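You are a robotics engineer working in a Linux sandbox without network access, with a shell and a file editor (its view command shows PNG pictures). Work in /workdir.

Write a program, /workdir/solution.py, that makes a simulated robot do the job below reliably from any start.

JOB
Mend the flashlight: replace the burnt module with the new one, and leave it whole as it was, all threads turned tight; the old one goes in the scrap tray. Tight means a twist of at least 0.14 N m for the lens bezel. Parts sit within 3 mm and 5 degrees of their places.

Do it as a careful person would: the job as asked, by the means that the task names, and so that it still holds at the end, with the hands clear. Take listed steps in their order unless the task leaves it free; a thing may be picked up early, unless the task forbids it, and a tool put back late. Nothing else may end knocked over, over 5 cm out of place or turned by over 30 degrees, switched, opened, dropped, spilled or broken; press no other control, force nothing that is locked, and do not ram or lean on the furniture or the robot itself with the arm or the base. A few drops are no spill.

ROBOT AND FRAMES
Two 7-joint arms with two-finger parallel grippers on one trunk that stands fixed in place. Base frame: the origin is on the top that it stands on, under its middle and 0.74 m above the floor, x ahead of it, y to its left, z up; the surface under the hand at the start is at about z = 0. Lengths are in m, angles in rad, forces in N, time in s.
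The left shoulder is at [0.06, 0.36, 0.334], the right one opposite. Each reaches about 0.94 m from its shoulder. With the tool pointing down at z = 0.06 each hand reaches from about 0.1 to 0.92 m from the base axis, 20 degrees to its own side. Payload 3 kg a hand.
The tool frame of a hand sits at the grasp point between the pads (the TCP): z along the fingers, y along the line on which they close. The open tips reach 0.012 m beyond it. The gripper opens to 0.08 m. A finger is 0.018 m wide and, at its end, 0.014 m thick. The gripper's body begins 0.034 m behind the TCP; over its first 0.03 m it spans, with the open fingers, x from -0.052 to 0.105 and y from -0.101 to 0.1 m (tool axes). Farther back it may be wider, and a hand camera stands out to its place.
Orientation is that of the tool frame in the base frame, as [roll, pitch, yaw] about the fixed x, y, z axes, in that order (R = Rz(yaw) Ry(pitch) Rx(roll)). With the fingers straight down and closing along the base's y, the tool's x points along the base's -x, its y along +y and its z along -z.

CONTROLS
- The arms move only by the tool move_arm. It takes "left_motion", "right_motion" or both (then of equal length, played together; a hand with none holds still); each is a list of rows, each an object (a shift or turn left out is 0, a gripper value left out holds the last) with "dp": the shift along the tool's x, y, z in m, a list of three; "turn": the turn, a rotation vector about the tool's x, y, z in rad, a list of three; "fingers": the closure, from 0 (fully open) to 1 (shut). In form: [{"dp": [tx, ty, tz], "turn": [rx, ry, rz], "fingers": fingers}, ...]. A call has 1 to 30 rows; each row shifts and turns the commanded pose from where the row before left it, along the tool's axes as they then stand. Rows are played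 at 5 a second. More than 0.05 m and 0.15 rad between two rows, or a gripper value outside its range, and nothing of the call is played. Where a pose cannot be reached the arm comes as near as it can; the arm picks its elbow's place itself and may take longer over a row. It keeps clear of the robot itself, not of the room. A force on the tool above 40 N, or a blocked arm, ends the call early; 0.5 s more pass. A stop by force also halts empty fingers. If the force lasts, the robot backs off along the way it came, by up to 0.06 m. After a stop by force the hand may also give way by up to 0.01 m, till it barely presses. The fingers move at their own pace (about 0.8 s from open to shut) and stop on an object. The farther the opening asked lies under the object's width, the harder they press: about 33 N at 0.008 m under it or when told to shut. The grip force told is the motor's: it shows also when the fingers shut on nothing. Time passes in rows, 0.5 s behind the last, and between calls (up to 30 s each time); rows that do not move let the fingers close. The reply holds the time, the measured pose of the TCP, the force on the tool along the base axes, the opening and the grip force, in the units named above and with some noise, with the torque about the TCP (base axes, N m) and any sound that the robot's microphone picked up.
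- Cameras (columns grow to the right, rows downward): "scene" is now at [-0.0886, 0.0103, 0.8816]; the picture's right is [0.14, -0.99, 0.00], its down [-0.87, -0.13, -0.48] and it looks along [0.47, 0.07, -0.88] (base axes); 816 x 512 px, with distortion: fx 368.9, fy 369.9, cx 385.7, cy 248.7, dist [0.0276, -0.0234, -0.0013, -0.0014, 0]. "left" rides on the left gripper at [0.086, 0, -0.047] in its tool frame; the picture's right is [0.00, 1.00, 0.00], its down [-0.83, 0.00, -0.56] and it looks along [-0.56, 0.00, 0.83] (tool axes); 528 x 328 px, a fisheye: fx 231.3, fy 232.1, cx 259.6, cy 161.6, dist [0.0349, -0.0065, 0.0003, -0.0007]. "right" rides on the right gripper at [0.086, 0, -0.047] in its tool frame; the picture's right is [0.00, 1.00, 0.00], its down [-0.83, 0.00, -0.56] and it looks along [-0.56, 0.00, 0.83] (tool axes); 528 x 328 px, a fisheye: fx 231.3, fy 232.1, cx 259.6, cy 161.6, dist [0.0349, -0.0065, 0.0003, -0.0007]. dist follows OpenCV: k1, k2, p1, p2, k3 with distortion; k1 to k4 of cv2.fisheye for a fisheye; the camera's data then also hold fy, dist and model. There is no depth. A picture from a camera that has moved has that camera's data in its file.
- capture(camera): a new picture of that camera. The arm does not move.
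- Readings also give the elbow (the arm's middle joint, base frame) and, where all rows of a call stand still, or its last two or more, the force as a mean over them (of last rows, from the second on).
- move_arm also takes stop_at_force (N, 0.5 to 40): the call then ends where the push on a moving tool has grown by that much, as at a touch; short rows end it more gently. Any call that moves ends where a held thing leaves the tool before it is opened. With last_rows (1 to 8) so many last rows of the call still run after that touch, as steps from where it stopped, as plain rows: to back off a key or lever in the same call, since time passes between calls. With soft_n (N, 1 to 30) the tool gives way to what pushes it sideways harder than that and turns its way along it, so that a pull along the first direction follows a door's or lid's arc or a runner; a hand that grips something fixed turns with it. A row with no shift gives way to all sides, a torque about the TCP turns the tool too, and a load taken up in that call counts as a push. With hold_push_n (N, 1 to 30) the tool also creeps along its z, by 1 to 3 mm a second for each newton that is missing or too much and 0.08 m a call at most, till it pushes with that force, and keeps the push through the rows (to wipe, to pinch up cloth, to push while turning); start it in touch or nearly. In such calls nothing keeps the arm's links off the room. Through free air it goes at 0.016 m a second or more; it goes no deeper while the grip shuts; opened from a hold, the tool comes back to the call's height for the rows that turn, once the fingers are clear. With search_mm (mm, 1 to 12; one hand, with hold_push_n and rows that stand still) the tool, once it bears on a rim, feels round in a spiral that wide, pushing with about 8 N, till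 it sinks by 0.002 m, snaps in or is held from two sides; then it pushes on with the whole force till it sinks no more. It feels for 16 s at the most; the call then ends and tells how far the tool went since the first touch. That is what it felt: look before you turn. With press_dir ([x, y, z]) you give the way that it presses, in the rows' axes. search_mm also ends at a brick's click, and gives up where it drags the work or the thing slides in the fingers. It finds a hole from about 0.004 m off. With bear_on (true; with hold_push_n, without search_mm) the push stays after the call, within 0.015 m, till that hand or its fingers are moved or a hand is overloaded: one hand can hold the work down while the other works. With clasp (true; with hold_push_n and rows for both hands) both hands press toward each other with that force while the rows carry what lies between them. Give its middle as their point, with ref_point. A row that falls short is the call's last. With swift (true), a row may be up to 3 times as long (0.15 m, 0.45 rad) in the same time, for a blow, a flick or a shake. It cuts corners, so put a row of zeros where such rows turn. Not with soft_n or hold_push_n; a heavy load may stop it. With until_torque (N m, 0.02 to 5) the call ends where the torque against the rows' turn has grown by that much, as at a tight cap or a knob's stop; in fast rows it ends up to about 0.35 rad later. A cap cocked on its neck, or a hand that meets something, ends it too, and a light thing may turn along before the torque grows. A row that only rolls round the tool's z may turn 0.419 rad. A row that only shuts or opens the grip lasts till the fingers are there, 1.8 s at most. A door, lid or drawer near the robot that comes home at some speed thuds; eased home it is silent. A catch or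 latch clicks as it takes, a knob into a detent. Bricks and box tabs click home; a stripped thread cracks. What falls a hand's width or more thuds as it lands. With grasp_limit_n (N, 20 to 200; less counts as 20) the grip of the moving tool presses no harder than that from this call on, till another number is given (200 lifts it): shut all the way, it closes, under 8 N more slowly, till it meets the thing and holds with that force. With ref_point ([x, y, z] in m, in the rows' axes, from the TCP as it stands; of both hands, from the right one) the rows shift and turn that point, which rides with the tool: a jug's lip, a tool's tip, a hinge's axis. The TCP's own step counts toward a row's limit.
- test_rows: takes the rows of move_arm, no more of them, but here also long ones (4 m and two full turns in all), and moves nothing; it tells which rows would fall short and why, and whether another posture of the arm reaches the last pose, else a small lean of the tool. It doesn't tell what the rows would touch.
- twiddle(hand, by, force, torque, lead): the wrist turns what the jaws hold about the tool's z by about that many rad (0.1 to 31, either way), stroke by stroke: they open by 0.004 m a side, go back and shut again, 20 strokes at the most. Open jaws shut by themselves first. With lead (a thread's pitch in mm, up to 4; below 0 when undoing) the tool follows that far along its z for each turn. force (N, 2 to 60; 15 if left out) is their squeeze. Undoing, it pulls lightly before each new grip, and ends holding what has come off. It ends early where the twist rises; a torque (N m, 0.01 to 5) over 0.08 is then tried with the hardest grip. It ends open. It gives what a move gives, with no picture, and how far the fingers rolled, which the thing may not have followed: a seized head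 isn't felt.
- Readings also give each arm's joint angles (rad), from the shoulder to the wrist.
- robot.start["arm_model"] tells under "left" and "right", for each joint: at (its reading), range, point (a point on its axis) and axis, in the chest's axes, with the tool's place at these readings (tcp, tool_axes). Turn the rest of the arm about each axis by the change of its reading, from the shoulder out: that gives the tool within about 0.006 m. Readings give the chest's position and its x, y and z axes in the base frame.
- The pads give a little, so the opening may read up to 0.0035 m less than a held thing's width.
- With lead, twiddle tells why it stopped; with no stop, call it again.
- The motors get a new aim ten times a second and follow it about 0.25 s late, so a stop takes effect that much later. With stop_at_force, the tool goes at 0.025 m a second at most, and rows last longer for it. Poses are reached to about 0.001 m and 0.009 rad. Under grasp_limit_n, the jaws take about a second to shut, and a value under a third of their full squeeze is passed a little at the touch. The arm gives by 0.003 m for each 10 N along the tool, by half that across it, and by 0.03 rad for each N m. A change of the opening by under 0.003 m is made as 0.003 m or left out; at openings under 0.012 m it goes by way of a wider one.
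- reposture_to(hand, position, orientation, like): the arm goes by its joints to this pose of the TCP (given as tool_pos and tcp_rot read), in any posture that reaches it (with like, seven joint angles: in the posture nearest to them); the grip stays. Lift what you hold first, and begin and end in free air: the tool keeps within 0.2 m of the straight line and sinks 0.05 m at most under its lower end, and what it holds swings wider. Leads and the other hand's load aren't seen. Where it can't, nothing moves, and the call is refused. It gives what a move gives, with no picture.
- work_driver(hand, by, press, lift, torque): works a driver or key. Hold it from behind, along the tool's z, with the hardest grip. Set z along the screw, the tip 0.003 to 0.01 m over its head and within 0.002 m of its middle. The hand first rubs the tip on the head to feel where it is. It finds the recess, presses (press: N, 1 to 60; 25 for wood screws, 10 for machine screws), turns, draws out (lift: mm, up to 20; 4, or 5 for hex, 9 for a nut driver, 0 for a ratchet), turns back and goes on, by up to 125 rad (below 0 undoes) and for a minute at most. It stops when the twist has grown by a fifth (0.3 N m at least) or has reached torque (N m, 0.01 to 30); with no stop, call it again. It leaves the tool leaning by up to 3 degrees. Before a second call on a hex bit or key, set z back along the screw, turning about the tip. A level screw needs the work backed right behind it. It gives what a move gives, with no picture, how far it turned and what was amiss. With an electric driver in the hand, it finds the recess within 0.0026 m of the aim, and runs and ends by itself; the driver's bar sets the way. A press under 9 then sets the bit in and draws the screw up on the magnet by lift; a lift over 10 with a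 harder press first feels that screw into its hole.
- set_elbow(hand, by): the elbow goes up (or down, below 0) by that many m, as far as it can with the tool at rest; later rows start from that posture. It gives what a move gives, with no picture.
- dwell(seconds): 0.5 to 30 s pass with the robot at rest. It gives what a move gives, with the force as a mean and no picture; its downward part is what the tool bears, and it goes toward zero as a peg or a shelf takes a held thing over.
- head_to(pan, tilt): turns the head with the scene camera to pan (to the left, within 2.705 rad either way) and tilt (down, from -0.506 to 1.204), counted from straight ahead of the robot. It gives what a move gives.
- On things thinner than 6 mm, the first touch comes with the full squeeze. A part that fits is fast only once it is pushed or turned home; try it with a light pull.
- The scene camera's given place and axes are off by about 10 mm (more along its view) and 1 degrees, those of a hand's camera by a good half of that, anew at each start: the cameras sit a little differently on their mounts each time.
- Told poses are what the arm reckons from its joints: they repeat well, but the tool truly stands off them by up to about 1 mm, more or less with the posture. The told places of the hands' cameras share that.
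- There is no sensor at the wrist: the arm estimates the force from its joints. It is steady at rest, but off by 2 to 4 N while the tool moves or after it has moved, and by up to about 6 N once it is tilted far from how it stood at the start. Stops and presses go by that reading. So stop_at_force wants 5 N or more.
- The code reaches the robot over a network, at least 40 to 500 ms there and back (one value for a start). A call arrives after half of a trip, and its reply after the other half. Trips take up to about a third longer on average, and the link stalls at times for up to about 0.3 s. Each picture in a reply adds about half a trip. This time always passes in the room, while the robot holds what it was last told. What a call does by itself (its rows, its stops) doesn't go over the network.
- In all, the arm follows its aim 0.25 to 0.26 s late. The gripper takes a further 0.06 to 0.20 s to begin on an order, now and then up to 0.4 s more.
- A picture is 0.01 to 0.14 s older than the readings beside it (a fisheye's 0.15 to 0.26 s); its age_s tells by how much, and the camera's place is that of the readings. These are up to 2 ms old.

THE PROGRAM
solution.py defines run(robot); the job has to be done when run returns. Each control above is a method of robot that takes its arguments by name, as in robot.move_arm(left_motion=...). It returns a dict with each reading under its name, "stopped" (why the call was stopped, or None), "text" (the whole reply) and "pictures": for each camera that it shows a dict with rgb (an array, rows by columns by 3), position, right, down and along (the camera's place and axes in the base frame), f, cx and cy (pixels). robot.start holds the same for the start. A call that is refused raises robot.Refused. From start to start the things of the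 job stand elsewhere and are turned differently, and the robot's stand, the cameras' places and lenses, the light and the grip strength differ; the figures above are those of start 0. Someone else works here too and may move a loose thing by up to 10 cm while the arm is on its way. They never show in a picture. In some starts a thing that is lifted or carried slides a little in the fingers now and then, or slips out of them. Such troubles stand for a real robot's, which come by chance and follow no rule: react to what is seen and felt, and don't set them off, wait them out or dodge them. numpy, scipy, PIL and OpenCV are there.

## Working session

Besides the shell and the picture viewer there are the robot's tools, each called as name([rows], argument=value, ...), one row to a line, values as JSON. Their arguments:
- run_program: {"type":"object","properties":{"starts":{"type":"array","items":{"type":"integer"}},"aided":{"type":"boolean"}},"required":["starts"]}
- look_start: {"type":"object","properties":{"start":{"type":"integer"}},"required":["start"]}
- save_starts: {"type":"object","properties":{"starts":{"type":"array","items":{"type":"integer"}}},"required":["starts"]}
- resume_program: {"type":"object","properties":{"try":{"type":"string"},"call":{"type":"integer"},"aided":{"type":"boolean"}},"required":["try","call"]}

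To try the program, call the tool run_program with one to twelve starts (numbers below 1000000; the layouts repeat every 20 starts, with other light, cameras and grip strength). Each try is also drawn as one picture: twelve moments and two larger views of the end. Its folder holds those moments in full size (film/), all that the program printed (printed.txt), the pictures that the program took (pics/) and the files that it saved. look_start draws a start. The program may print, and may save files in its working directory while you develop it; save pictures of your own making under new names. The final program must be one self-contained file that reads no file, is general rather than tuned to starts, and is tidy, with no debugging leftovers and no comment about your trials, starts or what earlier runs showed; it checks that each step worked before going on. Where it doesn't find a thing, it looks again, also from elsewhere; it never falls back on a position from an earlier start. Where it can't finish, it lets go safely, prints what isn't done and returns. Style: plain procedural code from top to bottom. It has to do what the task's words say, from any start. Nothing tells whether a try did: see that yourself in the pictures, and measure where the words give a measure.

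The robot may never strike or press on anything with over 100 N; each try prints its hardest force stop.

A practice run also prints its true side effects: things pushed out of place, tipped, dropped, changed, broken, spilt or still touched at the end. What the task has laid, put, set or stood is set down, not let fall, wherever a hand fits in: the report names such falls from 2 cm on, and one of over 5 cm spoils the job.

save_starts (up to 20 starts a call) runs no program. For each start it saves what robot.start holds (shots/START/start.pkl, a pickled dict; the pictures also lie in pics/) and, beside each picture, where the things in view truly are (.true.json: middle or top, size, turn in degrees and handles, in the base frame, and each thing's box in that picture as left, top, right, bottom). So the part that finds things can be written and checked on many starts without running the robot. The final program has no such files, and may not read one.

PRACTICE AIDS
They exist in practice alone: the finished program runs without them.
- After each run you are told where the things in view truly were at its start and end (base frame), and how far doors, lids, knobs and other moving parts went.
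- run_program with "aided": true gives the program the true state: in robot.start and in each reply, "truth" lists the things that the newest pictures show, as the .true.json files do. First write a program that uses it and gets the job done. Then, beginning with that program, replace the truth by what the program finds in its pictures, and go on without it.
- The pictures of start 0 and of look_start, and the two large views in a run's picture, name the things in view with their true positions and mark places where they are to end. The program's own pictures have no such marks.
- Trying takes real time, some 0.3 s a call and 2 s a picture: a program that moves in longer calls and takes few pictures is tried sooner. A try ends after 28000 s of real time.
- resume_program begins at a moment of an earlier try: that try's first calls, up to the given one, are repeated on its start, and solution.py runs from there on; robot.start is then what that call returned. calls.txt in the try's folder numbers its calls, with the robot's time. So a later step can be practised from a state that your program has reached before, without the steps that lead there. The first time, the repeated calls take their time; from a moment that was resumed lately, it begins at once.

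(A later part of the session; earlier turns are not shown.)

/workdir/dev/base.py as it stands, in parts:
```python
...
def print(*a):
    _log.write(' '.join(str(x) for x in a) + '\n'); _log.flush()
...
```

```bash
cd /workdir/src; cat 3_vision.py 4_room.py
```

```text
# ---------------------------------------------------------------- outlines of the things

LIGHT, BLUE, WARM, RED = np.array([[1, 1, 1], [0, 0, 3], [3, 0, -3], [3, -3, 0]]) / 3


def edge(points, normals, near, far, tint):
    """An edge seen from above, at the height near where it faces the camera and far where it faces away.
    A height of None leaves that side out. The tint is the colour that grows across it toward the inside."""
    heights = [math.nan if z is None else z for z in (near, far)]
    return np.column_stack([points, normals, np.tile([*heights, *tint], (len(points), 1))])


def circle(count):
    angles = np.linspace(0, 2 * math.pi, count, endpoint=False)
    return np.column_stack([np.cos(angles), np.sin(angles)])


def ring(radius, near, far, tint, count=40):
    return edge(radius * circle(count), circle(count), near, far, tint)


def rectangle(half, near, far, tint):
    normals = np.repeat([[1, 0], [0, 1], [-1, 0], [0, -1]], 14, axis=0)
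    along = np.tile(np.linspace(-0.85, 0.85, 14), 4)[:, None] * normals[:, ::-1]
    return edge((normals + along) * half, normals, near, far, tint)


HOLDER = rectangle([0.0423, 0.0552], 0.006, 0.0106, 5 * WARM)
HEAD = np.vstack([ring(0.0222, None, 0.1565, 5 * LIGHT), ring(0.0265, 0.117, None, -3 * WARM)])
LAMP = np.vstack([ring(0.0222, 0.1565, 0.1565, 3 * LIGHT, 56), HOLDER])
TRAY = rectangle(TRAY_HALF, MAT_Z, TRAY_RIM_Z, 2 * RED)
CARTON = rectangle(CARTON_HALF[:2], 0.0, 2 * CARTON_HALF[2], 4 * WARM)
LEAFLET = edge(np.linspace([0.0, -0.15], [0.0, 0.15], 40), np.tile([-1, 0], (40, 1)), MAT_Z, MAT_Z, 2 * LIGHT)
LIP = ring(0.0244, None, 0.0212, -10 * LIGHT)
LENS = np.vstack([ring(0.0244, 0.0212, None, 2 * LIGHT, 60), ring(0.0244, None, 0.0212, -3 * LIGHT, 60)])

# The parts' outlines lie round their middles. Each comes with the match that it needs where the part is expected,
# and the one that it needs anywhere else.
OUTLINES = {
    "bezel": (np.vstack([ring(0.0272, -0.0222, None, -10 * LIGHT, 60), LIP]), 0.45, 0.78),
    "reflector": (np.vstack([ring(0.022, 0.014, 0.014, 4 * LIGHT), ring(0.0045, 0.001, 0.001, -3 * LIGHT, 12)]), 0.45, 0.72),
    "new module": (np.vstack([ring(0.0092, 0.0113, 0.0113, 3 * BLUE), ring(0.0035, 0.012, 0.012, 5 * WARM, 16),
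                              ring(0.0108, -0.0103, None, 4 * WARM, 16)]), 0.45, 0.55),
}

# A ring tells each part's ends apart: its radius, its height over the middle, the end it shows at, and its least contrast.
MARKS = {"bezel": (0.0244, 0.019, -1, 0.16), "reflector": (0.0115, -0.014, -1, 0.12),
         "burnt module": (0.003, 0.012, 1, 0.09), "new module": (0.003, 0.012, 1, 0.09)}


# ---------------------------------------------------------------- finding outlines in pictures

def make_view(picture, mount=np.zeros(6)):
    """A picture with its camera's pose, put right by the mount's shift and turn."""
    axes = np.column_stack([picture["right"], picture["down"], picture["along"]])
    rgb = picture.setdefault("smooth", cv2.GaussianBlur(picture["rgb"].astype(np.float32), (0, 0), 0.8))
    return SimpleNamespace(picture=picture, rgb=rgb, eye=picture["position"] + axes @ mount[:3],
                           axes=axes @ Rotation.from_rotvec(mount[3:]).as_matrix())


def project(view, points):
    picture, k = view.picture, view.picture["dist"]
    x, y, z = np.moveaxis((points - view.eye) @ view.axes, -1, 0)
    radius = np.hypot(x, y) + 1e-9
    angle = np.arctan2(radius, z)
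    if picture["model"] == "fisheye":
        scale = angle * np.polyval([*k[::-1], 1], angle ** 2) / radius
    else:
        scale = np.polyval([k[4], k[1], k[0], 1], (radius / z) ** 2) / z
    scale = np.where(angle < 1.08, scale, np.nan)
    return np.stack([picture["cx"] + picture["f"] * scale * x, picture["cy"] + picture["fy"] * scale * y], -1)


def colours(view, pixels):
    """The colours at these pixels, NaN outside the picture."""
    rows, columns = np.nan_to_num(pixels[..., 1], nan=-9), np.nan_to_num(pixels[..., 0], nan=-9)
    return np.stack([map_coordinates(view.rgb[..., k], [rows, columns], order=1, cval=np.nan) for k in range(3)], -1)


def lay_out(view, outline, places):
    """The outline's points and outward normals in the room, for each place (x, y, z, yaw)."""
    places = np.asarray(places, float)[..., None, :]
    turn = np.exp(1j * places[..., 3])
    flat = (outline[:, 0] + 1j * outline[:, 1]) * turn + places[..., 0] + 1j * places[..., 1]
    normal = (outline[:, 2] + 1j * outline[:, 3]) * turn
    facing = (np.conj(normal) * (view.eye[0] + 1j * view.eye[1] - flat)).real > 0
    z = places[..., 2] + np.where(facing, outline[:, 4], outline[:, 5])
    return np.stack([flat.real, flat.imag, z], -1), np.stack([normal.real, normal.imag, 0 * normal.real], -1)


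def contrast(inner, outer, outline):
    return ((inner - outer) * outline[:, 6:]).sum(-1) / ((inner + outer).mean(-1) + 20)


def match(view, outline, places, width=0.002):
    """How well the outline shows at each place: 1 if all of it stands out, about 0 if none of it does."""
    points, normals = lay_out(view, outline, places)
    inner, outer = (colours(view, project(view, points + side * width * normals)) for side in (-1, 1))
    return np.nan_to_num(np.clip(contrast(inner, outer, outline), -1, 1)).sum(-1) / np.isfinite(points[..., 2]).sum(-1)


def search(view, outline, middle, span, step=0.003, yaws=(0.0,), allowed=None):
    """The best place for the outline within span of the middle (x, y, z)."""
    shifts = np.arange(-span, span + step / 2, step)
    places = np.stack(np.meshgrid(middle[0] + shifts, middle[1] + shifts, [middle[2]], yaws), -1).reshape(-1, 4)
    if allowed:
        places = places[allowed(places)]
    chunks = np.array_split(places, len(places) // 4000 + 1)
    return places[np.argmax(np.concatenate([match(view, outline[::2], chunk, 0.8 * step) for chunk in chunks]))]


def trace(view, outline, place, reach):
    """Finds the edge within reach (pixels) of each point of the outline; gives the pixels and the ways across."""
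    points, normals = lay_out(view, outline, place)
    pixels = project(view, points)
    along = unit(project(view, points + 0.001 * np.cross(UP, normals)) - pixels)
    across = along[:, ::-1] * [1, -1]
    across *= np.sign((across * (project(view, points + 0.001 * normals) - pixels)).sum(-1))[:, None]
    steps = np.arange(-reach - 1, reach + 1.1, 0.25)
    profile = colours(view, pixels + steps[:, None, None] * across)
    fall = np.nan_to_num(((profile[:-8] - profile[8:]) * outline[:, 6:]).sum(-1))
    best, each = fall.argmax(0), np.arange(len(outline))
    clear = (contrast(profile[best, each], profile[best + 8, each], outline) > 0.3) & (best > 0) & (best < len(fall) - 1)
    return np.where(clear[:, None], pixels + steps[best + 4, None] * across, np.nan), across


def misfit(view, outline, place, traced):
    pixels, across = traced
    return np.nan_to_num(((project(view, lay_out(view, outline, place)[0]) - pixels) * across).sum(-1))


def fit(view, outline, place, free=(0, 1)):
    """Moves the free entries of the place until the outline lies on its edges."""
    place, ways = np.array(place, float), np.eye(4)[list(free)] * [0.001, 0.001, 0.001, 0.02]
    for reach in (5, 3, 2):
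        traced = trace(view, outline, place, reach)
        place += least_squares(lambda by: np.append(misfit(view, outline, place + by @ ways, traced), 0.1 * by),
                               np.zeros(len(ways)), loss="cauchy", f_scale=0.3 * reach).x @ ways
    return place


def locate(view, outline, middle, span, allowed=None):
    """The middle of the round thing that matches best within span, and that match."""
    place = search(view, outline, middle, span, 0.004, allowed=allowed)
    place = fit(view, outline, search(view, outline, place, 0.004, 0.002))
    return place[:3], match(view, outline, place)


def sharpness(view, points, along, width):
    """How strongly the colour changes across edges that run along these ways."""
    across = width * unit(np.cross(along, view.eye - points))
    one, other = (colours(view, project(view, points + side * across)) for side in (-1, 1))
    return np.nan_to_num(np.linalg.norm(one - other, axis=-1) / ((one + other).mean(-1) + 20))


def match_cylinder(view, name, middles, top, width):
    """How well a part's rims and sides show round each of these middles with its top this way, from 0 to 1."""
    part, sight = PARTS[name], view.eye - middles.mean(0)
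    spokes = part.radius * circle(36) @ null_space([top]).T
    facing = unit(spokes) @ sight > part.radius
    sides = spokes[facing != np.roll(facing, 1)]
    pieces = [(sides + share * part.height * top, np.broadcast_to(top, sides.shape)) for share in np.linspace(-0.4, 0.4, 7)]
    for z in (-part.height / 2, part.height / 2):
        rim = spokes[facing | (sight @ top / z > 1)]
        pieces.append((rim + z * top, np.cross(top, rim)))
    points, along = map(np.vstack, zip(*pieces))
    return np.minimum(sharpness(view, middles[:, None] + points, along, width) / 0.2, 1).mean(-1)


def match_mark(view, name, middle, top):
    """Above 0 if the part's mark shows where this top would put it, below 0 if not, and 0 if it would be turned away."""
    radius, z, end, least = MARKS[name]
    sight, spokes = unit(view.eye - middle), circle(36) @ null_space([top]).T
    far = spokes[np.argsort(spokes @ sight)[:14]]
    shown = np.median(sharpness(view, middle + radius * far + z * top, np.cross(top, far), 0.0015))
    return shown - least if end * sight @ top > 0.4 else 0.0


def solve_mount(pictures, lamp, yaw):
    """The camera's shift and turn on its mount and the flashlight's place that best explain these pictures, and the match."""
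    spread = np.array([0.004, 0.004, 0.010, 0.01, 0.01, 0.01])

    def place(unknown):
        return np.array([*(lamp + 0.01 * unknown[6:8]), 0.0, yaw + 0.1 * unknown[8]])

    def views(unknown):
        return [make_view(picture, spread * unknown[:6]) for picture in pictures]

    def misfits(unknown):
        errors = [misfit(view, outline, place(unknown), edges)
                  for view, pair in zip(views(unknown), traced) for outline, edges in zip((HEAD, HOLDER), pair)]
        return np.concatenate([0.3 * unknown, *errors])

    unknown, traced = np.zeros(9), []
    for view in views(unknown):
        head = fit(view, HEAD, search(view, HEAD, at_height(lamp, 0.0), 0.03, 0.002), (0, 1, 2))
        holder = fit(view, HOLDER, search(view, HOLDER, at_height(lamp, 0.0), 0.03, yaws=[yaw]), (0, 1, 2, 3))
        traced.append([trace(view, HEAD, head, 3), trace(view, HOLDER, holder, 3)])
    for scale in (3.0, 1.0, 0.5):
        unknown = least_squares(misfits, unknown, loss="cauchy", f_scale=scale).x
        traced = [[trace(view, outline, place(unknown), 3) for outline in (HEAD, HOLDER)] for view in views(unknown)]
    quality = np.median([match(view, HEAD, place(unknown), 0.001) for view in views(unknown)])
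    return spread * unknown[:6], place(unknown), quality


# ---------------------------------------------------------------- finding room for a hand

def box_points(low, high, spacing=0.012):
    lines = [np.linspace(a, b, max(2, math.ceil((b - a) / spacing) + 1)) for a, b in zip(low, high)]
    points = np.stack(np.meshgrid(*lines), -1).reshape(-1, 3)
    return points[np.any(np.isclose(points, low) | np.isclose(points, high), axis=1)]


HAND_BODY = np.vstack([
    box_points([-0.022, -0.102, -0.105], [0.022, 0.102, -0.034], 0.018),    # palm
    box_points([-0.053, -0.017, -0.082], [-0.028, 0.017, -0.043]),          # box on the palm's back
    box_points([0.072, -0.018, -0.080], [0.110, 0.018, -0.042]),            # camera
    box_points([0.020, -0.006, -0.095], [0.075, 0.006, -0.065], 0.02),      # its stalk
    box_points([-0.035, -0.090, -0.140], [0.035, -0.040, -0.105], 0.025),   # grip on the flange
    [[*point, z] for point in 0.046 * circle(20) for z in np.linspace(-0.095, -0.23, 6)]])  # flange and wrist
YAWS = np.radians(np.arange(0, 360, 10))
BACK_LEAN, FALLEN_GRIP = -0.44, 0.008
LEANS = (0.0, -0.15, 0.15, -0.3, 0.3, BACK_LEAN, 0.45)


def finger_points(gap):
    finger = np.vstack([box_points([-0.009, gap / 2, -0.006], [0.009, gap / 2 + 0.014, 0.012], 0.009),
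                        box_points([-0.011, gap / 2 + 0.015, -0.034], [0.011, gap / 2 + 0.03, -0.02])])
    return np.vstack([finger, finger * [1, -1, 1]])


def wrist_points(hand, tcp, axes):
    """Points along the wrist's hinge, from the TCP, for a flat and for a steep forearm."""
    back = -axes[:, 2]
    hinges = unit(np.cross([at_height(SHOULDER[hand] - (tcp + WRIST * back)[:2], z) for z in (0.3, 0.85)], back))
    return np.vstack([WRIST * back + 0.088 * np.cross(back, hinges) + side * hinges for side in (-0.07, 0.0, 0.07)])


def on_lamp(job, name):
    return job.parts[name][2] > 0.1


def upright(job, name):
    return job.tops[name][2] > 0.5


def in_tray(job, points):
    return np.all(np.abs((points[..., :2] - job.tray[:2]) @ spin(job.tray[3])[:2, :2]) < TRAY_HALF, axis=-1)


def resting(job, name, point, top=UP):
    """The middle of a part that bears on the mat or the tray's floor at this point, with its top this way."""
    depth = PARTS[name].height / 2 * abs(top[2]) + PARTS[name].radius * np.linalg.norm(top[:2])
    return at_height(point, (TRAY_FLOOR_Z if in_tray(job, point) else MAT_Z) + depth)


def obstacles(job, without):
    """What stands on the table, as boxes (middle, axes, half sizes, radius by which the sides are rounded out)."""
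    others = [name for name in job.parts if name != without]
    top = max([NECK_Z] + [job.parts[name][2] + PARTS[name].height / 2 for name in others])
    turned = spin(job.holder_yaw)
    boxes = [(at_height(job.lamp, 0.006), turned, [0.043, 0.056, 0.006], 0.0),
             (at_height(job.lamp, 0.030), turned, [0.028, 0.034, 0.031], 0.0),
             (at_height(job.lamp, 0.070), turned, [0.018, 0.023, 0.040], 0.0),
             (at_height(job.lamp, (0.104 + top) / 2), turned, [0.0, 0.0, (top - 0.104) / 2], 0.028)]
    boxes += [(job.parts[name], turned, [0.0, 0.0, PARTS[name].height / 2], PARTS[name].radius)
              for name in others if not on_lamp(job, name)]
    boxes.append((MAST, np.eye(3), [0.0, 0.0, 0.9], 0.09))
    for hand in HANDS:  # the arms' bases, and other work that may lie beside the mat
        boxes += [(at_height(SHOULDER[hand], 0.2), np.eye(3), [0.0, 0.0, 0.25], 0.13),
                  (at_height(job.lamp + [0.0, 0.62 * SIDE[hand]], 0.0), np.eye(3), [0.4, 0.3, 0.035], 0.0)]
    tray, turned = at_height(job.tray, TRAY_RIM_Z / 2), spin(job.tray[3])
    for k in (0, 1):
        half = np.append(TRAY_HALF, TRAY_RIM_Z / 2)
        half[k] = 0.002
        boxes += [(tray + sign * turned[:, k] * (TRAY_HALF[k] - 0.002), turned, half, 0.0) for sign in (-1, 1)]
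    if job.leaflet is not None:
        axes = spin(job.leaflet[3]) @ Rotation.from_euler("y", LEAFLET_LEAN).as_matrix()
        half = np.array([0.25, LEAFLET_WIDTH / 2, LEAFLET_LENGTH / 2])
        boxes.append((job.leaflet[:3] + axes @ (half * [1, 0, 1]), axes, half, 0.0))
    return boxes + [(at_height(carton, CARTON_HALF[2]), spin(carton[3]), CARTON_HALF, 0.0) for carton in job.cartons]


def distances(points, boxes):
    nearest = np.full(points.shape[:-1], np.inf)
    for middle, axes, half, radius in boxes:
        beyond = np.abs((points - middle) @ axes) - half
        flat = np.linalg.norm(np.maximum(beyond[..., :2], 0), axis=-1) + np.minimum(beyond[..., :2].max(-1), 0) - radius
        gap = np.hypot(np.maximum(flat, 0), np.maximum(beyond[..., 2], 0)) + np.minimum(np.maximum(flat, beyond[..., 2]), 0)
        nearest = np.minimum(nearest, gap)
    return nearest


def room(boxes, hand, tcp, yaw, lean, gap):
    """The least distance between the hand and the things on its way down to this pose."""
    axes = tool_axes(yaw, lean)
    back = -axes[:, 2] * max(0.0, 0.09 - tcp[2]) / math.cos(lean)
    way = np.array([tcp, tcp + back / 3, tcp + back * 2 / 3, tcp + back, tcp + back + 0.04 * UP])
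    body = way[:, None] + HAND_BODY @ axes.T
    fingers = way[:, None] + finger_points(gap) @ axes.T
    wrist = way[:, None] + wrist_points(hand, tcp, axes)
    return min(distances(body, boxes).min(), body[..., 2].min() - MAT_Z, distances(wrist, boxes).min() - 0.065,
               3 * distances(fingers, boxes).min())


def strain(hand, tcp, yaw, lean):
    """How awkward a pose is for the arm, counted like missing room."""
    wrist = tcp - WRIST * tool_axes(yaw, lean)[:, 2]
    reach, span = apart(tcp, SHOULDER[hand]), apart(wrist, SHOULDER[hand])
    twist = abs(wrap(yaw - middle_yaw(hand, tcp)))
    excesses = [(0.05, 0.44 - span), (0.5, 0.345 - span), (0.3, span - 0.70),        # elbow folded or stretched
                (1.5, 0.71 * reach + 0.046 - span),                                  # fingers pointing too far outward
                (1.0, apart(wrist, tcp) - max(0.0, span - reach) - 0.095),            # a strong lean that is not outward
                (0.5, 0.22 + 0.1 * abs(lean) - apart(wrist, SHOULDER[OTHER[hand]])),  # wrist near the other shoulder
                (0.001, twist), (0.1, twist - WRIST_SWING), (0.02, abs(lean))]
    return sum(weight * max(0.0, excess) for weight, excess in excesses)


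def pose(hand, tcp, yaw, lean, bonus=0.0, **more):
    return SimpleNamespace(hand=hand, tcp=tcp, yaw=yaw, lean=lean, merit=bonus - strain(hand, tcp, yaw, lean), **more)


def roomiest(job, name, poses):
    """The pose round this part that has most room, is easy to reach, and is unlike those that have failed."""
    boxes, best = obstacles(job, name), None
    for one in sorted(poses, key=lambda one: -one.merit):
        if best and one.merit + 0.03 < best.merit:
            break
        one.room = room(boxes, one.hand, one.tcp, one.yaw, one.lean, PARTS[name].gap)
        failures = sum(0.03 if old.hand == one.hand else 0.01 for old in job.failed_poses if apart(old.tcp, one.tcp) < 0.02
                       and abs(wrap(old.yaw - one.yaw)) < 0.3 and abs(old.lean - one.lean) < 0.2)
        one.merit += min(0.03, one.room) + 10 * min(0.0, one.room - 0.004) - failures
        best = one if not best or one.merit > best.merit else best
    return best


def above(aim, distance):
    """A point on the way to a pose: along the fingers near the table, straight up over the flashlight."""
    return aim.tcp + distance * (-tool_axes(aim.yaw, aim.lean)[:, 2] if aim.tcp[2] < 0.1 else UP)


def peaks(points, merits, count, spacing):
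    """The best points that keep their distance from each other, with their merits."""
    for _ in range(count):
        best = np.argmax(merits)
        yield points[best], merits[best]
        merits = np.where(apart(points, points[best]) < spacing, -np.inf, merits)


def mat_spots(job, name):
    """The barest stretches of mat near the flashlight, each with what it lacks against the best one."""
    merits = np.minimum(distances(job.mat + 0.02 * UP, obstacles(job, name)), 0.10) + np.minimum(job.bare, 0.08)
    merits -= 0.1 * apart(job.mat, job.lamp) + in_tray(job, job.mat) + 0.2 * (job.bare < PARTS[name].radius + 0.015)
    merits -= sum(2 * np.maximum(0.0, 0.36 - apart(job.mat, SHOULDER[hand])) ** 2 for hand in HANDS)
    return list(peaks(job.mat, 0.4 * (merits - merits.max()), 12, 0.05))


def lack_for_righting(boxes, name, middle, top):
    """The room and the ease that would be missing for standing up a part that lies here with its top this way."""
    yaw = math.atan2(-top[1], -top[0])
    hand = min(HANDS, key=lambda hand: strain(hand, middle, yaw, BACK_LEAN))
    free = room(boxes, hand, middle - FALLEN_GRIP * tool_axes(yaw, BACK_LEAN)[:, 2], yaw, BACK_LEAN, PARTS[name].gap)
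    return 3 * max(0.0, 0.015 - free) + strain(hand, middle, yaw, BACK_LEAN)


def plan_release(job, grasp, goal):
    """The pose that sets the part down: in its seat, in the tray or on the mat."""
    name, lean = grasp.name, grasp.last_lean
    boxes, poses = obstacles(job, name), []
    for point, bonus in mat_spots(job, name) if goal == "mat" else [(job.tray, 0.0)]:
        for yaw in YAWS:
            axes = tool_axes(yaw, lean)
            top = axes @ grasp.top
            middle = at_height(job.lamp, PARTS[name].seat) if goal == "flashlight" else resting(job, name, point, top)
            lack = lack_for_righting(boxes, name, middle, top) if goal == "mat" and abs(top[2]) < 0.6 else 0.0
            poses.append(pose(grasp.hand, middle - axes @ grasp.inside, yaw, lean, bonus - lack, middle=middle))
    return roomiest(job, name, poses)


def grasp_of(job, name, hand, tcp, yaw, lean, last_lean, top, bonus=0.0):
    """A pose for taking a part, with the lean to set it down with and the part's top and middle in the tool's axes."""
    inside = tool_axes(yaw, lean).T @ (job.parts[name] - tcp)
    return pose(hand, tcp, yaw, lean, bonus, name=name, last_lean=last_lean, top=top, inside=inside)


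def upright_grasps(job, name, hand):
    """Grasps from above; a leaning hand grips higher, so that its fingertips reach no deeper."""
    for lean in [0.0] if on_lamp(job, name) else LEANS:
        tcp = job.parts[name] + UP * (PARTS[name].grip + 0.012 * (math.cos(lean) - 1) + 0.009 * abs(math.sin(lean)))
        for yaw in YAWS:
            yield grasp_of(job, name, hand, tcp, yaw, lean, lean, tool_axes(yaw, lean).T @ UP)


def fallen_grasps(job, name, hand, righting):
    """Grasps that carry a fallen part as it lies and, for righting it, those that tip it a quarter turn on the way.
    In a tight place the fingers may come askew and square the part up as they shut."""
    top = job.tops[name]
    yaws, most = (YAWS, 0.8) if top[2] < -0.5 else (math.atan2(top[1], top[0]) + math.pi / 2 * np.arange(4), 0.66)
    for yaw in yaws:
        for lean, last_lean in [*zip(LEANS, LEANS), (BACK_LEAN, most), (most, BACK_LEAN)]:
            held_top = tool_axes(yaw, lean).T @ top
            tips = righting and (tool_axes(yaw, last_lean) @ held_top)[2] > top[2] + 0.5
            if lean != last_lean and not tips:
                continue
            for askew in [0.0] if tips else [0.0, -0.2, 0.2, -0.4, 0.4]:
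                tcp = job.parts[name] - FALLEN_GRIP * tool_axes(yaw + askew, lean)[:, 2]
                yield grasp_of(job, name, hand, tcp, yaw + askew, lean, last_lean, held_top, 0.05 * tips - 0.08 * abs(askew))


def plan_grasp(job, name, goal):
    """The grasp, by either hand, that leaves most room both for taking the part and for putting it down."""
    plans = []
    for hand in HANDS:
        grasps = upright_grasps(job, name, hand) if upright(job, name) else fallen_grasps(job, name, hand, goal == "mat")
        grasp = roomiest(job, name, grasps)
        merits = grasp.merit, plan_release(job, grasp, goal).merit
        bonus = 0.02 * (grasp.lean != grasp.last_lean) - 0.003 * parked(job, hand)
        plans.append((min(merits) + 0.2 * sum(merits) + bonus, grasp))
    return max(plans, key=lambda plan: plan[0])[1]
```

```bash
cd /workdir/src; cat 5_look.py
```

```text
# ---------------------------------------------------------------- looking for the things

MAT_CELLS = 61

# Poses from which a hand's camera overlooks the mat: x and y from the flashlight, height, yaw and lean.
OVERVIEWS = [(0.085, 0.09, OVERVIEW_Z, 0.0, 0.35), (0.085, -0.09, OVERVIEW_Z, 0.0, 0.35),
             (0.02, -0.16, TRAVEL_Z, 0.0, 0.3), (0.0, 0.0, TRAVEL_Z, 0.0, 0.3), (0.02, 0.16, TRAVEL_Z, 0.0, 0.3),
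             (0.07, 0.10, TRAVEL_Z, 0.0, 0.0), (0.07, -0.10, TRAVEL_Z, 0.0, 0.0)]


def look(job, camera):
    reply = job.robot.capture(camera=camera)
    record(job, camera, reply)  # DEV
    return make_view(reply["pictures"][camera], job.mounts.get(camera, np.zeros(6)))


def overlook(job, hand, overview):
    x, y, z, yaw, lean = overview
    travel(job, hand, at_height(job.middle + [x, y], z), yaw, lean)
    return look(job, hand)


def clear_of_fingers(view, points):
    return project(view, points)[..., 1] < 0.66 * len(view.rgb)


def find_lamp(job):
    """Finds the flashlight in its holder roughly, with the head's camera."""
    for pan in (None, 0.0, 0.4, -0.4):
        if pan is not None:
            job.reading = job.robot.head_to(pan=pan, tilt=1.0)
        view = look(job, "scene")
        place = search(view, LAMP, [0.4, 0.0, 0.0], 0.35, 0.005, [0.0] if pan is None else np.arange(-1.5, 1.6, 0.3))
        dev("LAMP", place, match(view, LAMP, place, 0.004))  # DEV
        if match(view, LAMP, place, 0.004) > 0.6:
            job.middle, job.lamp, job.holder_yaw = place[:2], place[:2], place[3]
            return
    raise Unfinished("the flashlight was not found")


def calibrate(job, hand):
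    """Views the flashlight from all sides to learn its place and how this hand's camera sits."""
    for turn in (0.0, 0.2, -0.2):
        overviews = [overlook(job, hand, overview) for overview in OVERVIEWS[:2]]
        yaws = job.holder_yaw + np.arange(-0.2, 0.21, 0.1)
        places = [search(view, LAMP, at_height(job.lamp, 0.0), 0.05, 0.003, yaws) for view in overviews]
        place = max(zip(overviews, places), key=lambda pair: match(pair[0], LAMP, pair[1], 0.003))[1]
        dev("ROUGH", places, [match(v, LAMP, p, 0.003) for v, p in zip(overviews, places)])  # DEV
        pictures = [view.picture for view in overviews]
        for wrist in (2.0, 0.0, -2.0):
            travel(job, hand, at_height(place, TRAVEL_Z - 0.015), middle_yaw(hand, place) + SIDE[hand] * (wrist + turn))
            pictures.append(look(job, hand).picture)
        mount, place, quality = solve_mount(pictures, place[:2], place[3])
        dev("MOUNT", hand, mount, place, quality)  # DEV
        if quality > 0.75:
            job.mounts[hand], job.lamp_for[hand] = mount, place[:2]
            job.lamp, job.holder_yaw = place[:2], place[3]
            job.first_views[hand] = [make_view(view.picture, mount) for view in overviews]
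            return
    raise Unfinished("the flashlight could not be made out closely")


def best_of(views, outline, middle, span, step, yaws, allowed=None, free=(0, 1, 3)):
    """The best place for a large outline in any of the views, and its match."""
    middle = at_height(middle, 0.0)
    places = [fit(view, outline, search(view, outline, middle, span, step, yaws, allowed), free) for view in views]
    matches = [match(view, outline, place, step / 2) for view, place in zip(views, places)]
    return places[np.argmax(matches)], max(matches)


def see_tray(job, views, middle, span):
    place, score = best_of(views, TRAY, middle, span, 0.008, np.arange(0, math.pi, 0.13))
    dev("TRAY", place, score)  # DEV
    if score > 0.45:
        job.tray = place
    return score > 0.45


def see_surroundings(job, views):
    """Notes the leaflet that leans behind the flashlight, and cartons beside the mat."""
    place, score = best_of(views, LEAFLET, job.lamp + [0.19, 0.0], 0.12, 0.006, np.arange(-0.5, 0.51, 0.04),
                           lambda places: abs(places[:, 1] - job.lamp[1]) < 0.004, (0, 3))
    dev("LEAFLET", place, score)  # DEV
    job.leaflet = place if score > 0.5 else None
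    for side in SIDE.values():
        place, score = best_of(views, CARTON, job.lamp + [0.12, 0.5 * side], 0.24, 0.016, np.arange(0, math.pi, 0.2),
                               lambda places: abs(places[:, 1] - job.lamp[1]) > 0.35)
        dev("CARTON", place - np.append(job.lamp, [0, 0]), score)  # DEV
        if score > 0.36:
            job.cartons.append(place)


def see_bare_mat(job, views):
    """Notes for a grid of points round the flashlight how far the mat's own colour reaches from each."""
    shifts = 0.01 * (np.arange(MAT_CELLS) - MAT_CELLS // 2)
    grid = np.stack(np.meshgrid(job.lamp[0] + shifts, job.lamp[1] + shifts, MAT_Z), -1)[:, :, 0]
    bare = np.zeros(grid.shape[:2], bool)
    for view in views:
        seen = colours(view, project(view, grid))
        ratio = (seen + 5) / (np.nanmedian(seen[apart(grid, job.lamp) < 0.13], axis=0) + 5)
        low, high = ratio.min(-1), ratio.max(-1)
        bare |= (low > 0.55) & (high < 1.6) & (low > 0.8 * high) & clear_of_fingers(view, grid)
    job.mat, job.bare = grid.reshape(-1, 3), 0.01 * distance_transform_edt(np.pad(bare, 1))[1:-1, 1:-1].ravel()
    np.save("bare.npy", bare)  # DEV


def could_be_at(job, name, points):
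    return distances(points, obstacles(job, name)) > PARTS[name].radius - 0.008


def see_upright(job, view, name, expected=None):
    """Looks for an upright part where it is expected, then all over the mat; notes its place and tells if it was seen."""
    outline, likely, sure = OUTLINES[name]
    middle, score = locate(view, outline, expected, 0.008) if expected is not None else (None, 0.0)
    dev("SEE", name, "expected", expected, "near", middle, score)  # DEV
    if score < sure:
        other, better = locate(view, outline, at_height(job.lamp, MAT_Z + PARTS[name].height / 2), 0.30,
                               lambda places: could_be_at(job, name, places[:, :3]) & clear_of_fingers(view, places[:, :3]))
        dev("SEE", name, "wide", other, better)  # DEV
        if better >= sure:
            middle, score = other, better
    if score >= likely:
        job.parts[name], job.tops[name] = resting(job, name, middle), UP
    return score >= likely


def fit_cylinder(job, views, name, middle, span, tops):
    """Fits a part within span of this middle and near one of these tops.
    Gives how much better it matches there than close by, and its middle and top."""

    def matches(middles, top, width):
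        return np.mean([match_cylinder(view, name, middles, top, width) for view in views], axis=0)

    for step in (0.004, 0.002, 0.001):
        shifts, fits = np.arange(-span, span + step / 2, step), []
        for top in tops:
            middles = resting(job, name, middle, top) + np.stack(np.meshgrid(shifts, shifts, 0.0), -1).reshape(-1, 3)
            scores = matches(middles, top, max(0.001, 0.75 * step)) * could_be_at(job, name, middles)
            fits.append((scores.max(), middles[scores.argmax()], top))
        score, middle, top = max(fits, key=lambda found: found[0])
        span, tops = 1.5 * step, [spin(20 * step * k) @ top for k in range(-2, 3)]
    score -= matches(middle + np.pad(0.005 * circle(8), [(0, 0), (0, 1)]), top, 0.001).mean()
    dev("CYLINDER", name, len(views), middle, top, score)  # DEV
    return score, middle, top


def see_again(job, hand, name):
    """Checks from where the hand is that a loose part still lies about as it did."""
    view = look(job, hand)
    if upright(job, name) and name in OUTLINES:
        return see_upright(job, view, name, job.parts[name])
    tops = [spin(turn) @ job.tops[name] for turn in (-0.2, 0.0, 0.2)]
    score, middle, top = fit_cylinder(job, [view], name, job.parts[name], 0.016, tops)
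    if score > PARTS[name].sharp:
        job.parts[name], job.tops[name] = middle, top
    return score > PARTS[name].sharp


def inspect(job, name, point):
    """Looks at a place on the mat closely, from three sides, for a part that may have fallen; tells if it is there."""
    hand = min(HANDS, key=lambda hand: abs(apart(point, SHOULDER[hand]) - 0.52))
    set_gap(job, hand, PARTS[name].gap)
    views = []
    for wrist in (-1.9, 0.0, 1.9):
        best = roomiest(job, name, [pose(hand, at_height(point, z), middle_yaw(hand, point) + wrist + turn, 0.0, -0.2 * z)
                                    for z in (0.10, 0.14, 0.18, TRAVEL_Z) for turn in (-0.4, 0.0, 0.4)])
        travel(job, hand, best.tcp, best.yaw)
        views.append(look(job, hand))
    lying = [np.append(way, 0.0) for way in circle(24)[:12]]
    fits = [fit_cylinder(job, views, name, point, PARTS[name].radius + 0.014, tops) for tops in ([UP], lying)]
    score, middle, top = max(fits, key=lambda found: found[0])
    marks = sum(match_mark(view, name, middle, top) - match_mark(view, name, middle, -top) for view in views)
    right_way = marks + top[:2] @ job.tops[name][:2]
    dev("INSPECT", name, middle, top, right_way, score)  # DEV
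    if score > PARTS[name].sharp:
        job.parts[name], job.tops[name] = middle, top if right_way >= 0 else -top
    return score > PARTS[name].sharp


def changed_places(job, hand, name):
    """The places that have changed most since the first look, in patches of this part's size; those tried in vain come last."""
    change = np.inf
    for overview, first in zip(OVERVIEWS, job.first_views[hand]):
        views = overlook(job, hand, overview), first
        now, before = (colours(view, project(view, job.mat + 0.008 * UP)) + 10 for view in views)
        ratio = np.log(now / before)
        change = np.minimum(change, np.nan_to_num(np.linalg.norm(ratio - np.nanmedian(ratio), axis=-1)))
    change, size = np.minimum(change, 0.6).reshape(MAT_CELLS, MAT_CELLS), 60 * PARTS[name].radius
    patches = (gaussian_filter(change, size) - gaussian_filter(change, 3 * size)).ravel()
    found = list(peaks(job.mat, patches * could_be_at(job, name, job.mat + 0.015 * UP), 5, 0.04))
    dev("CHANGED", name, [(np.round(p[:2], 3).tolist(), round(float(m), 3)) for p, m in found])  # DEV
    return sorted([place for place, strength in found if strength > 0.03],
                  key=lambda place: sum(apart(old.tcp, place) < 0.03 for old in job.failed_poses))


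def look_round(job, hand, name):
    """Finds a part that is not where it should be: at what has changed, from above and the sides, or where it last was."""
    dev("LOOK ROUND", name)  # DEV
    for _ in range(2):
        if any(inspect(job, name, place) for place in changed_places(job, hand, name)):
            return
        if name in OUTLINES and any(see_upright(job, overlook(job, hand, overview), name) for overview in OVERVIEWS):
            inspect(job, name, job.parts[name])
            return
    if not (on_lamp(job, name) or inspect(job, name, job.parts[name])):
        raise Unfinished(f"the {name} was not found again")


def look_at_lamp(job, hand, wrist=0.0):
    travel(job, hand, at_height(job.lamp_for[hand], TRAVEL_Z - 0.015), middle_yaw(hand, job.lamp) + wrist)
    return look(job, hand)


def bezel_height(job, hand):
    """The height of the bezel's middle that best fits the rim of its lens, seen from three sides."""
    places = np.array([[*job.lamp_for[hand], z, 0.0] for z in np.arange(0.135, 0.156, 0.00025)])
    matches = sum(match(look_at_lamp(job, hand, wrist), LENS, places, 0.0006) for wrist in (2.0, 0.0, -2.0))
    return places[np.argmax(matches), 2]


def survey(job):
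    """Finds the flashlight, the tray, the new module and what stands round them. The farther hand will turn the bezel."""
    for hand in HANDS:
        rest(job, hand)
    find_lamp(job)
    hands = sorted(HANDS, key=lambda hand: apart(job.lamp, SHOULDER[hand]))
    for hand in hands:
        calibrate(job, hand)
    views = [view for hand in hands for view in job.first_views[hand]]
    job.turner = hands[-1]
    job.parts = {name: at_height(job.lamp, PARTS[name].seat) for name in ("bezel", "reflector", "burnt module")}
    see_surroundings(job, views)
    see_bare_mat(job, views)
    if not (see_tray(job, views, job.lamp, 0.28)
            or any(see_tray(job, [overlook(job, job.turner, overview)], job.lamp, 0.28) for overview in OVERVIEWS[2:])):
        raise Unfinished("the scrap tray was not found")
    if not (any(see_upright(job, view, "new module") for view in views[::-1])
            or any(see_upright(job, overlook(job, job.turner, overview), "new module") for overview in OVERVIEWS)):
        raise Unfinished("the new module was not found")
```

```bash
cd /workdir/src; cat 6_job.py
```

```text
# ---------------------------------------------------------------- carrying parts

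FEELING_ROUND = np.vstack([[0.0, 0.0], 0.0016 * circle(6), 0.0032 * circle(10), [[0.005, 0.0], [-0.005, 0.0]]])


def take(job, grasp):
    """Goes over a part, looks whether it is still there and grips it; tells if it holds it."""
    name, hand, angles = grasp.name, grasp.hand, (grasp.yaw, grasp.lean)
    expected, top = job.parts[name], job.tops[name]
    set_gap(job, hand, PARTS[name].gap)
    if on_lamp(job, name):
        grasp.tcp = at_height(job.lamp_for[hand], grasp.tcp[2])
    elif travel(job, hand, above(grasp, HOVER), *angles):
        if not see_again(job, hand, name):
            look_round(job, hand, name)
        if apart(job.parts[name], expected) > 0.004 or job.tops[name] @ top < 0.98:
            dev("MOVED", name, expected, job.parts[name])  # DEV
            return False
        grasp.tcp = grasp.tcp + job.parts[name] - expected
    if not travel(job, hand, above(grasp, HOVER), *angles):
        dev("AWAY", name, tool_pose(job, hand)[0], above(grasp, HOVER))  # DEV
        job.failed_poses.append(grasp)
        return False
    move(job, hand, above(grasp, 0.04), *angles, step=0.015)
    if not move(job, hand, grasp.tcp, *angles, step=0.005, stop_at_force=10):
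        settle(job, hand, grasp.tcp, *angles)
        set_gap(job, hand, 0.0)
        if holds(job, hand, name):
            job.held = grasp
            return True
    dev("MISSED", name, tool_pose(job, hand)[0], job.reading[hand + "_gripper_width"])  # DEV
    job.failed_poses.append(grasp)
    set_gap(job, hand, PARTS[name].gap)
    look_round(job, hand, name)
    return False


def lower(job, release, shifts, slack):
    """Lowers the held part until it bears, and feels its way in by these shifts if it bears too high."""
    name, hand, angles = job.held.name, release.hand, (release.yaw, release.lean)
    clear = 0.03
    for shift in shifts:
        tcp = release.tcp + spin(release.yaw)[:, :2] @ shift
        move(job, hand, tcp + clear * UP, *angles, step=0.005)
        settle(job, hand, tcp + clear * UP, *angles)
        if not holds(job, hand, name):
            return False
        move(job, hand, tcp - slack * UP, *angles, step=0.003, stop_at_force=7)
        left = tool_pose(job, hand)[0][2] - tcp[2]
        dev("DOWN", job.held.name, shift, left)  # DEV
        if left < slack or not holds(job, hand, name):
            return holds(job, hand, name)
        clear = left + 0.002
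        move(job, hand, tcp + clear * UP, *angles, step=0.005)
    return False


def put(job, goal):
    """Carries the held part to its goal and sets it down there, or on the mat if it won't go in; tells where it went."""
    grasp = job.held
    name, hand = grasp.name, grasp.hand
    job.lamp = job.lamp_for[hand]
    for _ in range(6):
        release = plan_release(job, grasp, goal)
        target, angles = release.middle, (release.yaw, release.lean)
        dev("PUT", name, goal, release.tcp, np.array(angles), release.room, release.merit)  # DEV
        if goal == "tray" and travel(job, hand, above(release, 0.12), *angles):
            if not see_tray(job, [look(job, hand)], target, 0.15):
                any(see_tray(job, [overlook(job, hand, overview)], job.lamp, 0.28) for overview in OVERVIEWS[:2])
            if apart(job.tray, target) > 0.01:
                continue
        arrived = holds(job, hand, name) and travel(job, hand, release.tcp + 0.045 * UP, *angles)
        down = arrived and (lower(job, release, FEELING_ROUND, PARTS[name].slack) if goal == "flashlight"
                            else lower(job, release, FEELING_ROUND[:1], 0.008))
        if down or not holds(job, hand, name):
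            position, axes = tool_pose(job, hand)
            top = axes @ grasp.top
            job.held, job.tops[name] = None, unit(top * ([0, 0, 1] if abs(top[2]) > 0.6 else [1, 1, 0]))
            job.parts[name] = (at_height(job.lamp, PARTS[name].seat) if apart(position, job.lamp) < 0.02
                               else resting(job, name, position + axes @ grasp.inside, job.tops[name]))
            if not down: dev("LOST", name, position)  # DEV
            set_gap(job, hand, PARTS[name].gap if down else 0.08)
            if down:
                move(job, hand, above(release, HOVER), *angles, step=0.02)
            return goal if down else None
        if not arrived:
            job.failed_poses.append(release)
        elif goal == "mat":
            job.bare[apart(job.mat, target) < 0.07] = 0.0
        elif goal == "flashlight":
            goal = "mat"
    raise Unfinished(f"the {name} could not be set down")


def is_placed(job, hand, name, goal):
    """Looks whether a part that has just been let go stands where it should."""
    if goal != "flashlight":
        if not see_again(job, hand, name):
            look_round(job, hand, name)
        return in_tray(job, job.parts[name]) == (goal == "tray")
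    view, outline = look_at_lamp(job, hand), LIP if name == "bezel" else OUTLINES[name][0]
    score = match(view, outline, search(view, outline, job.parts[name], 0.003, 0.001))
    dev("SEATED", name, score)  # DEV
    return score > 0.5


def bring(job, name, goal):
    """Takes a part to its goal; one that has fallen over is stood up on the mat first, unless it is scrap."""
    job.step = (name, goal)  # DEV
    for _ in range(16):
        righting = goal != "tray" and not upright(job, name)
        grasp = plan_grasp(job, name, "mat" if righting else goal)
        dev("BRING", name, goal, grasp.hand, grasp.tcp, grasp.yaw, grasp.lean, grasp.last_lean, grasp.room, grasp.merit)  # DEV
        if grasp.room < -0.01:
            raise Unfinished(f"there is no room to take the {name}")
        if not take(job, grasp):
            continue
        reached = put(job, "mat" if righting else goal)
        if reached is None:
            if not on_lamp(job, name):
                look_round(job, grasp.hand, name)
        elif righting or reached != goal:
            if not inspect(job, name, job.parts[name]):
                look_round(job, grasp.hand, name)
        elif is_placed(job, grasp.hand, name, goal):
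            return
    raise Unfinished(f"the {name} could not be brought to the {goal}")


# ---------------------------------------------------------------- turning the bezel

def come_round_bezel(job, wrist, z):
    hand = job.turner
    yaw = middle_yaw(hand, job.lamp) + wrist
    set_gap(job, hand, 0.08)
    if (not travel(job, hand, at_height(job.lamp_for[hand], z + 0.04), yaw)
            or move(job, hand, at_height(job.lamp_for[hand], z), yaw, step=0.005, stop_at_force=10)):
        raise Unfinished("the hand could not get round the bezel")


def regrip(job, wrist, z, **options):
    """Lets the bezel go, turns the wrist back to this angle and grips it again."""
    hand = job.turner
    set_gap(job, hand, 0.072)
    roll(job, hand, wrist_angle(job, hand) - wrist, z, 0.4)
    settle(job, hand, at_height(job.lamp_for[hand], z), middle_yaw(hand, job.lamp) + wrist)
    set_gap(job, hand, 0.0, **options)
    if not holds(job, hand, "bezel"):
        raise Unfinished("the bezel could not be gripped")


def unscrew(job):
    """Turns the bezel off its thread, following the thread's rise, until it is seen to stand higher."""
    hand, part = job.turner, PARTS["bezel"]
    job.whole_height = bezel_height(job, hand)
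    z = BEZEL_TIGHT_Z + part.grip
    for strokes in (math.ceil(THREAD_ANGLE / STROKE) + 1, 3, 3):
        come_round_bezel(job, -STROKE / 2, z)
        for _ in range(strokes):
            regrip(job, -STROKE / 2, z)
            z = min(z + THREAD_PITCH * STROKE / (2 * math.pi), part.seat + part.grip)
            roll(job, hand, -STROKE, z, 0.3)
        set_gap(job, hand, 0.08)
        risen = bezel_height(job, hand) - job.whole_height
        dev("RISEN", job.whole_height, risen)  # DEV
        if risen > 0.0025:
            return
    raise Unfinished("the bezel did not come loose")


def tighten(job):
    """Leans on the thread's stop in small steps; tells if the twist rose clearly and fell again on letting go.
    Both margins are wider than the error of the arm's torque reading."""
    hand = job.turner
    set_gap(job, hand, 0.072)
    free = job.reading[hand + "_moment"][2]
    set_gap(job, hand, 0.0, grasp_limit_n=200)
    z = tool_pose(job, hand)[0][2]
    for _ in range(16):
        roll(job, hand, 0.012, z, 0.012)
        twist = job.reading[hand + "_moment"][2]
        if twist - free > 0.6:
            break
    set_gap(job, hand, 0.072)
    dev("TIGHTEN", twist - free, twist - job.reading[hand + "_moment"][2])  # DEV
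    return twist - free > 0.6 and twist - job.reading[hand + "_moment"][2] > 0.35


def screw_on(job):
    """Runs the bezel down with a light grip, which slips before the thread can suffer, then turns it tight."""
    hand, part = job.turner, PARTS["bezel"]
    z = part.seat + part.grip
    come_round_bezel(job, STROKE / 2, z)
    turned = 0.0
    for _ in range(12):
        regrip(job, STROKE / 2, z, grasp_limit_n=20)
        lead = THREAD_PITCH * min(STROKE, max(0.0, THREAD_ANGLE - turned)) / (2 * math.pi)
        near_end = turned + STROKE >= THREAD_ANGLE - 1
        stopped = roll(job, hand, STROKE, z - lead - 0.0005, 0.1 if near_end else 0.25, until_torque=0.45)
        turned += STROKE / 2 - wrist_angle(job, hand)
        z = part.seat + part.grip - THREAD_PITCH * min(turned, THREAD_ANGLE) / (2 * math.pi)
        dev("TURNED", turned, stopped)  # DEV
        if turned > THREAD_ANGLE - 2.0 and (stopped or turned > THREAD_ANGLE) and tighten(job):
            break
    else:
        raise Unfinished("the bezel did not turn tight")
    set_gap(job, hand, 0.08)
    proud = bezel_height(job, hand) - job.whole_height
    dev("PROUD", proud)  # DEV
    if proud > 0.0025:
        raise Unfinished("the bezel is tight but stands higher than it did")


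# ---------------------------------------------------------------- the job

def let_go(job):
    """Sets down what is held, opens both hands and takes them away, the one at work first."""
    steps = [(put, "mat")] if job.held else []
    for hand in sorted(HANDS, key=lambda hand: abs(tool_pose(job, hand)[0][1])):
        steps += [(set_gap, hand, 0.08), (rest, hand)]
    for step, *arguments in steps:
        try:
            step(job, *arguments)
        except (Unfinished, job.robot.Refused) as trouble:
            print("While letting go:", trouble)


def run(robot):
    job = SimpleNamespace(
        robot=robot, reading=robot.start,
        mounts={}, first_views={},                  # for each hand: how its camera sits, and its first views of the mat
        lamp=None, lamp_for={},                     # the flashlight's axis, and where each arm reckons it to be
        parts={}, tops=dict.fromkeys(PARTS, UP),    # each part's middle, and the way its top points
        cartons=[], failed_poses=[], held=None)
    steps = [("find the things", survey),
             ("unscrew the bezel", unscrew),
             ("lay the bezel aside", bring, "bezel", "mat"),
             ("lay the reflector aside", bring, "reflector", "mat"),
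             ("put the burnt module in the scrap tray", bring, "burnt module", "tray"),
             ("seat the new module", bring, "new module", "flashlight"),
             ("seat the reflector", bring, "reflector", "flashlight"),
             ("set the bezel on", bring, "bezel", "flashlight"),
             ("screw the bezel tight", screw_on)]
    for done, (_, step, *arguments) in enumerate(steps):
        try:
            step(job, *arguments)
        except (Unfinished, robot.Refused) as trouble:
            print(f"Stopped because {trouble}. Not done: " + ", ".join(words for words, *_ in steps[done:]) + ".")
            break
    else:
        print("The flashlight is mended and the burnt module is in the scrap tray.")
    let_go(job)
```

```bash
cd /workdir; ls runs/033_start219; cat runs/033_start219/printed.txt; python3 - <<'E'
rows=[l.split() for l in open('runs/033_start219/calls.txt') if l[0].isdigit()]
print(len(rows))
E
head -5 runs/033_start219/calls.txt
cp solution.py dev/dev_build_c.py
cat > solution.py <<'E'
def run(robot):
    print([l for l in robot.start["text"].split("\n") if "joint" not in l and "elbow" not in l and "chest" not in l])
E
```

```text
calls.txt
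film
film.png
pics
printed.txt
solution.py
The flashlight is mended and the burnt module is in the scrap tray.
543
1 1.9 s move_arm
2 4.0 s move_arm
3 6.2 s move_arm
4 8.2 s move_arm
5 8.7 s capture
```

resume_program(try="033_start219", call=380)

```text
start 219: the program ran to its end; ended at 834 s after 0 calls; force stops 1, the hardest at 40 N; side effects: none; picture: runs/035_start219/film.png
truly, at the start (base frame, m): new module middle [0.248, -0.083, 0.013], turned -121.0 degrees; reflector middle [0.325, -0.03, 0.144], turned -90.0 degrees; lens bezel middle [0.325, -0.03, 0.142], turned -90.0 degrees; burnt module middle [0.325, -0.03, 0.131], turned -90.0 degrees; scrap tray top [0.35, 0.119, 0.006], turned -78.0 degrees; carton of reflectors middle [0.59, -0.435, 0.075], turned -94.0 degrees; flashlight leaflet middle [0.558, -0.015, 0.135], turned -98.0 degrees; flashlight middle [0.325, -0.03, 0.071], turned -90.0 degrees; brass thumb nut middle [0.44, 0.34, 0.009], turned -90.0 degrees; brass thumb nut middle [0.44, 0.415, 0.009], turned -90.0 degrees
truly, at the end (base frame, m): 
['t: 834.2', 'left_tool_pos: [0.3098, -0.1885, 0.0411]', 'left_tcp_rot: [-3.141, 0.44, -0.177]', 'left_force: [0.8, -1.9, 0.8]', 'left_mean force: [0.89, -1.9, 0.76]', 'left_moment: [0.37, 0.29, -0.03]', 'left_gripper_width: 0.0794', 'left_finger_force: 0.0', 'right_tool_pos: [0.4016, -0.5796, 0.4002]', 'right_tcp_rot: [-3.138, 0.002, -2.924]', 'right_force: [-1.4, 0.5, -1.0]', 'right_mean force: [-1.37, 0.51, -0.96]', 'right_moment: [-0.14, 0.0, 0.04]', 'right_gripper_width: 0.0796', 'right_finger_force: 0.2', 'head pan, tilt: [0.003, 1.115]', 'stops so far: 1, the hardest at 40 N']
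```

resume_program(try="033_start219", call=345)

```text
start 219: the program ran to its end; ended at 742 s after 0 calls; force stops 0; side effects: none; picture: runs/036_start219/film.png
truly, at the start (base frame, m): new module middle [0.248, -0.083, 0.013], turned -121.0 degrees; reflector middle [0.325, -0.03, 0.144], turned -90.0 degrees; lens bezel middle [0.325, -0.03, 0.142], turned -90.0 degrees; burnt module middle [0.325, -0.03, 0.131], turned -90.0 degrees; scrap tray top [0.35, 0.119, 0.006], turned -78.0 degrees; carton of reflectors middle [0.59, -0.435, 0.075], turned -94.0 degrees; flashlight leaflet middle [0.558, -0.015, 0.135], turned -98.0 degrees; flashlight middle [0.325, -0.03, 0.071], turned -90.0 degrees; brass thumb nut middle [0.44, 0.34, 0.009], turned -90.0 degrees; brass thumb nut middle [0.44, 0.415, 0.009], turned -90.0 degrees
truly, at the end (base frame, m): reflector middle [0.326, -0.029, 0.144], turned -159.0 degrees; lens bezel middle [0.304, -0.188, 0.023], turned -90.0 degrees; burnt module middle [0.348, 0.12, 0.017], turned -60.0 degrees; scrap tray top [0.35, 0.119, 0.006], turned -78.0 degrees; flashlight middle [0.325, -0.03, 0.071], turned -90.0 degrees; flashlight leaflet middle [0.558, -0.015, 0.135], turned -98.0 degrees; scrap tray middle [0.35, 0.119, 0.016], turned -78.0 degrees; carton of reflectors middle [0.59, -0.435, 0.075], turned -94.0 degrees; pressure bar middle [0.365, 0.492, 0.009], turned 0.0 degrees; jig leaflet middle [0.634, 0.69, 0.135], turned -90.0 degrees; short led strip middle [0.31, 0.436, 0.027], turned 180.0 degrees; short led strip middle [0.31, 0.405, 0.027], turned 180.0 degrees; brass thumb nut middle [0.44, 0.415, 0.009], turned -90.0 degrees; short led strip middle [0.31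, 0.374, 0.027], turned 180.0 degrees
['t: 742.2', 'left_tool_pos: [0.4, 0.5793, 0.4009]', 'left_tcp_rot: [3.14, -0.002, 2.928]', 'left_force: [0.4, -1.6, -0.2]', 'left_moment: [0.33, -0.08, -0.02]', 'left_gripper_width: 0.08', 'left_finger_force: 0.0', 'right_tool_pos: [0.3225, -0.1917, 0.2254]', 'right_tcp_rot: [-3.14, 0.434, -0.178]', 'right_force: [2.4, 1.5, 0.3]', 'right_moment: [-0.26, 0.27, 0.0]', 'right_gripper_width: 0.0796', 'right_finger_force: 0.2', 'head pan, tilt: [0.003, 1.115]']
```

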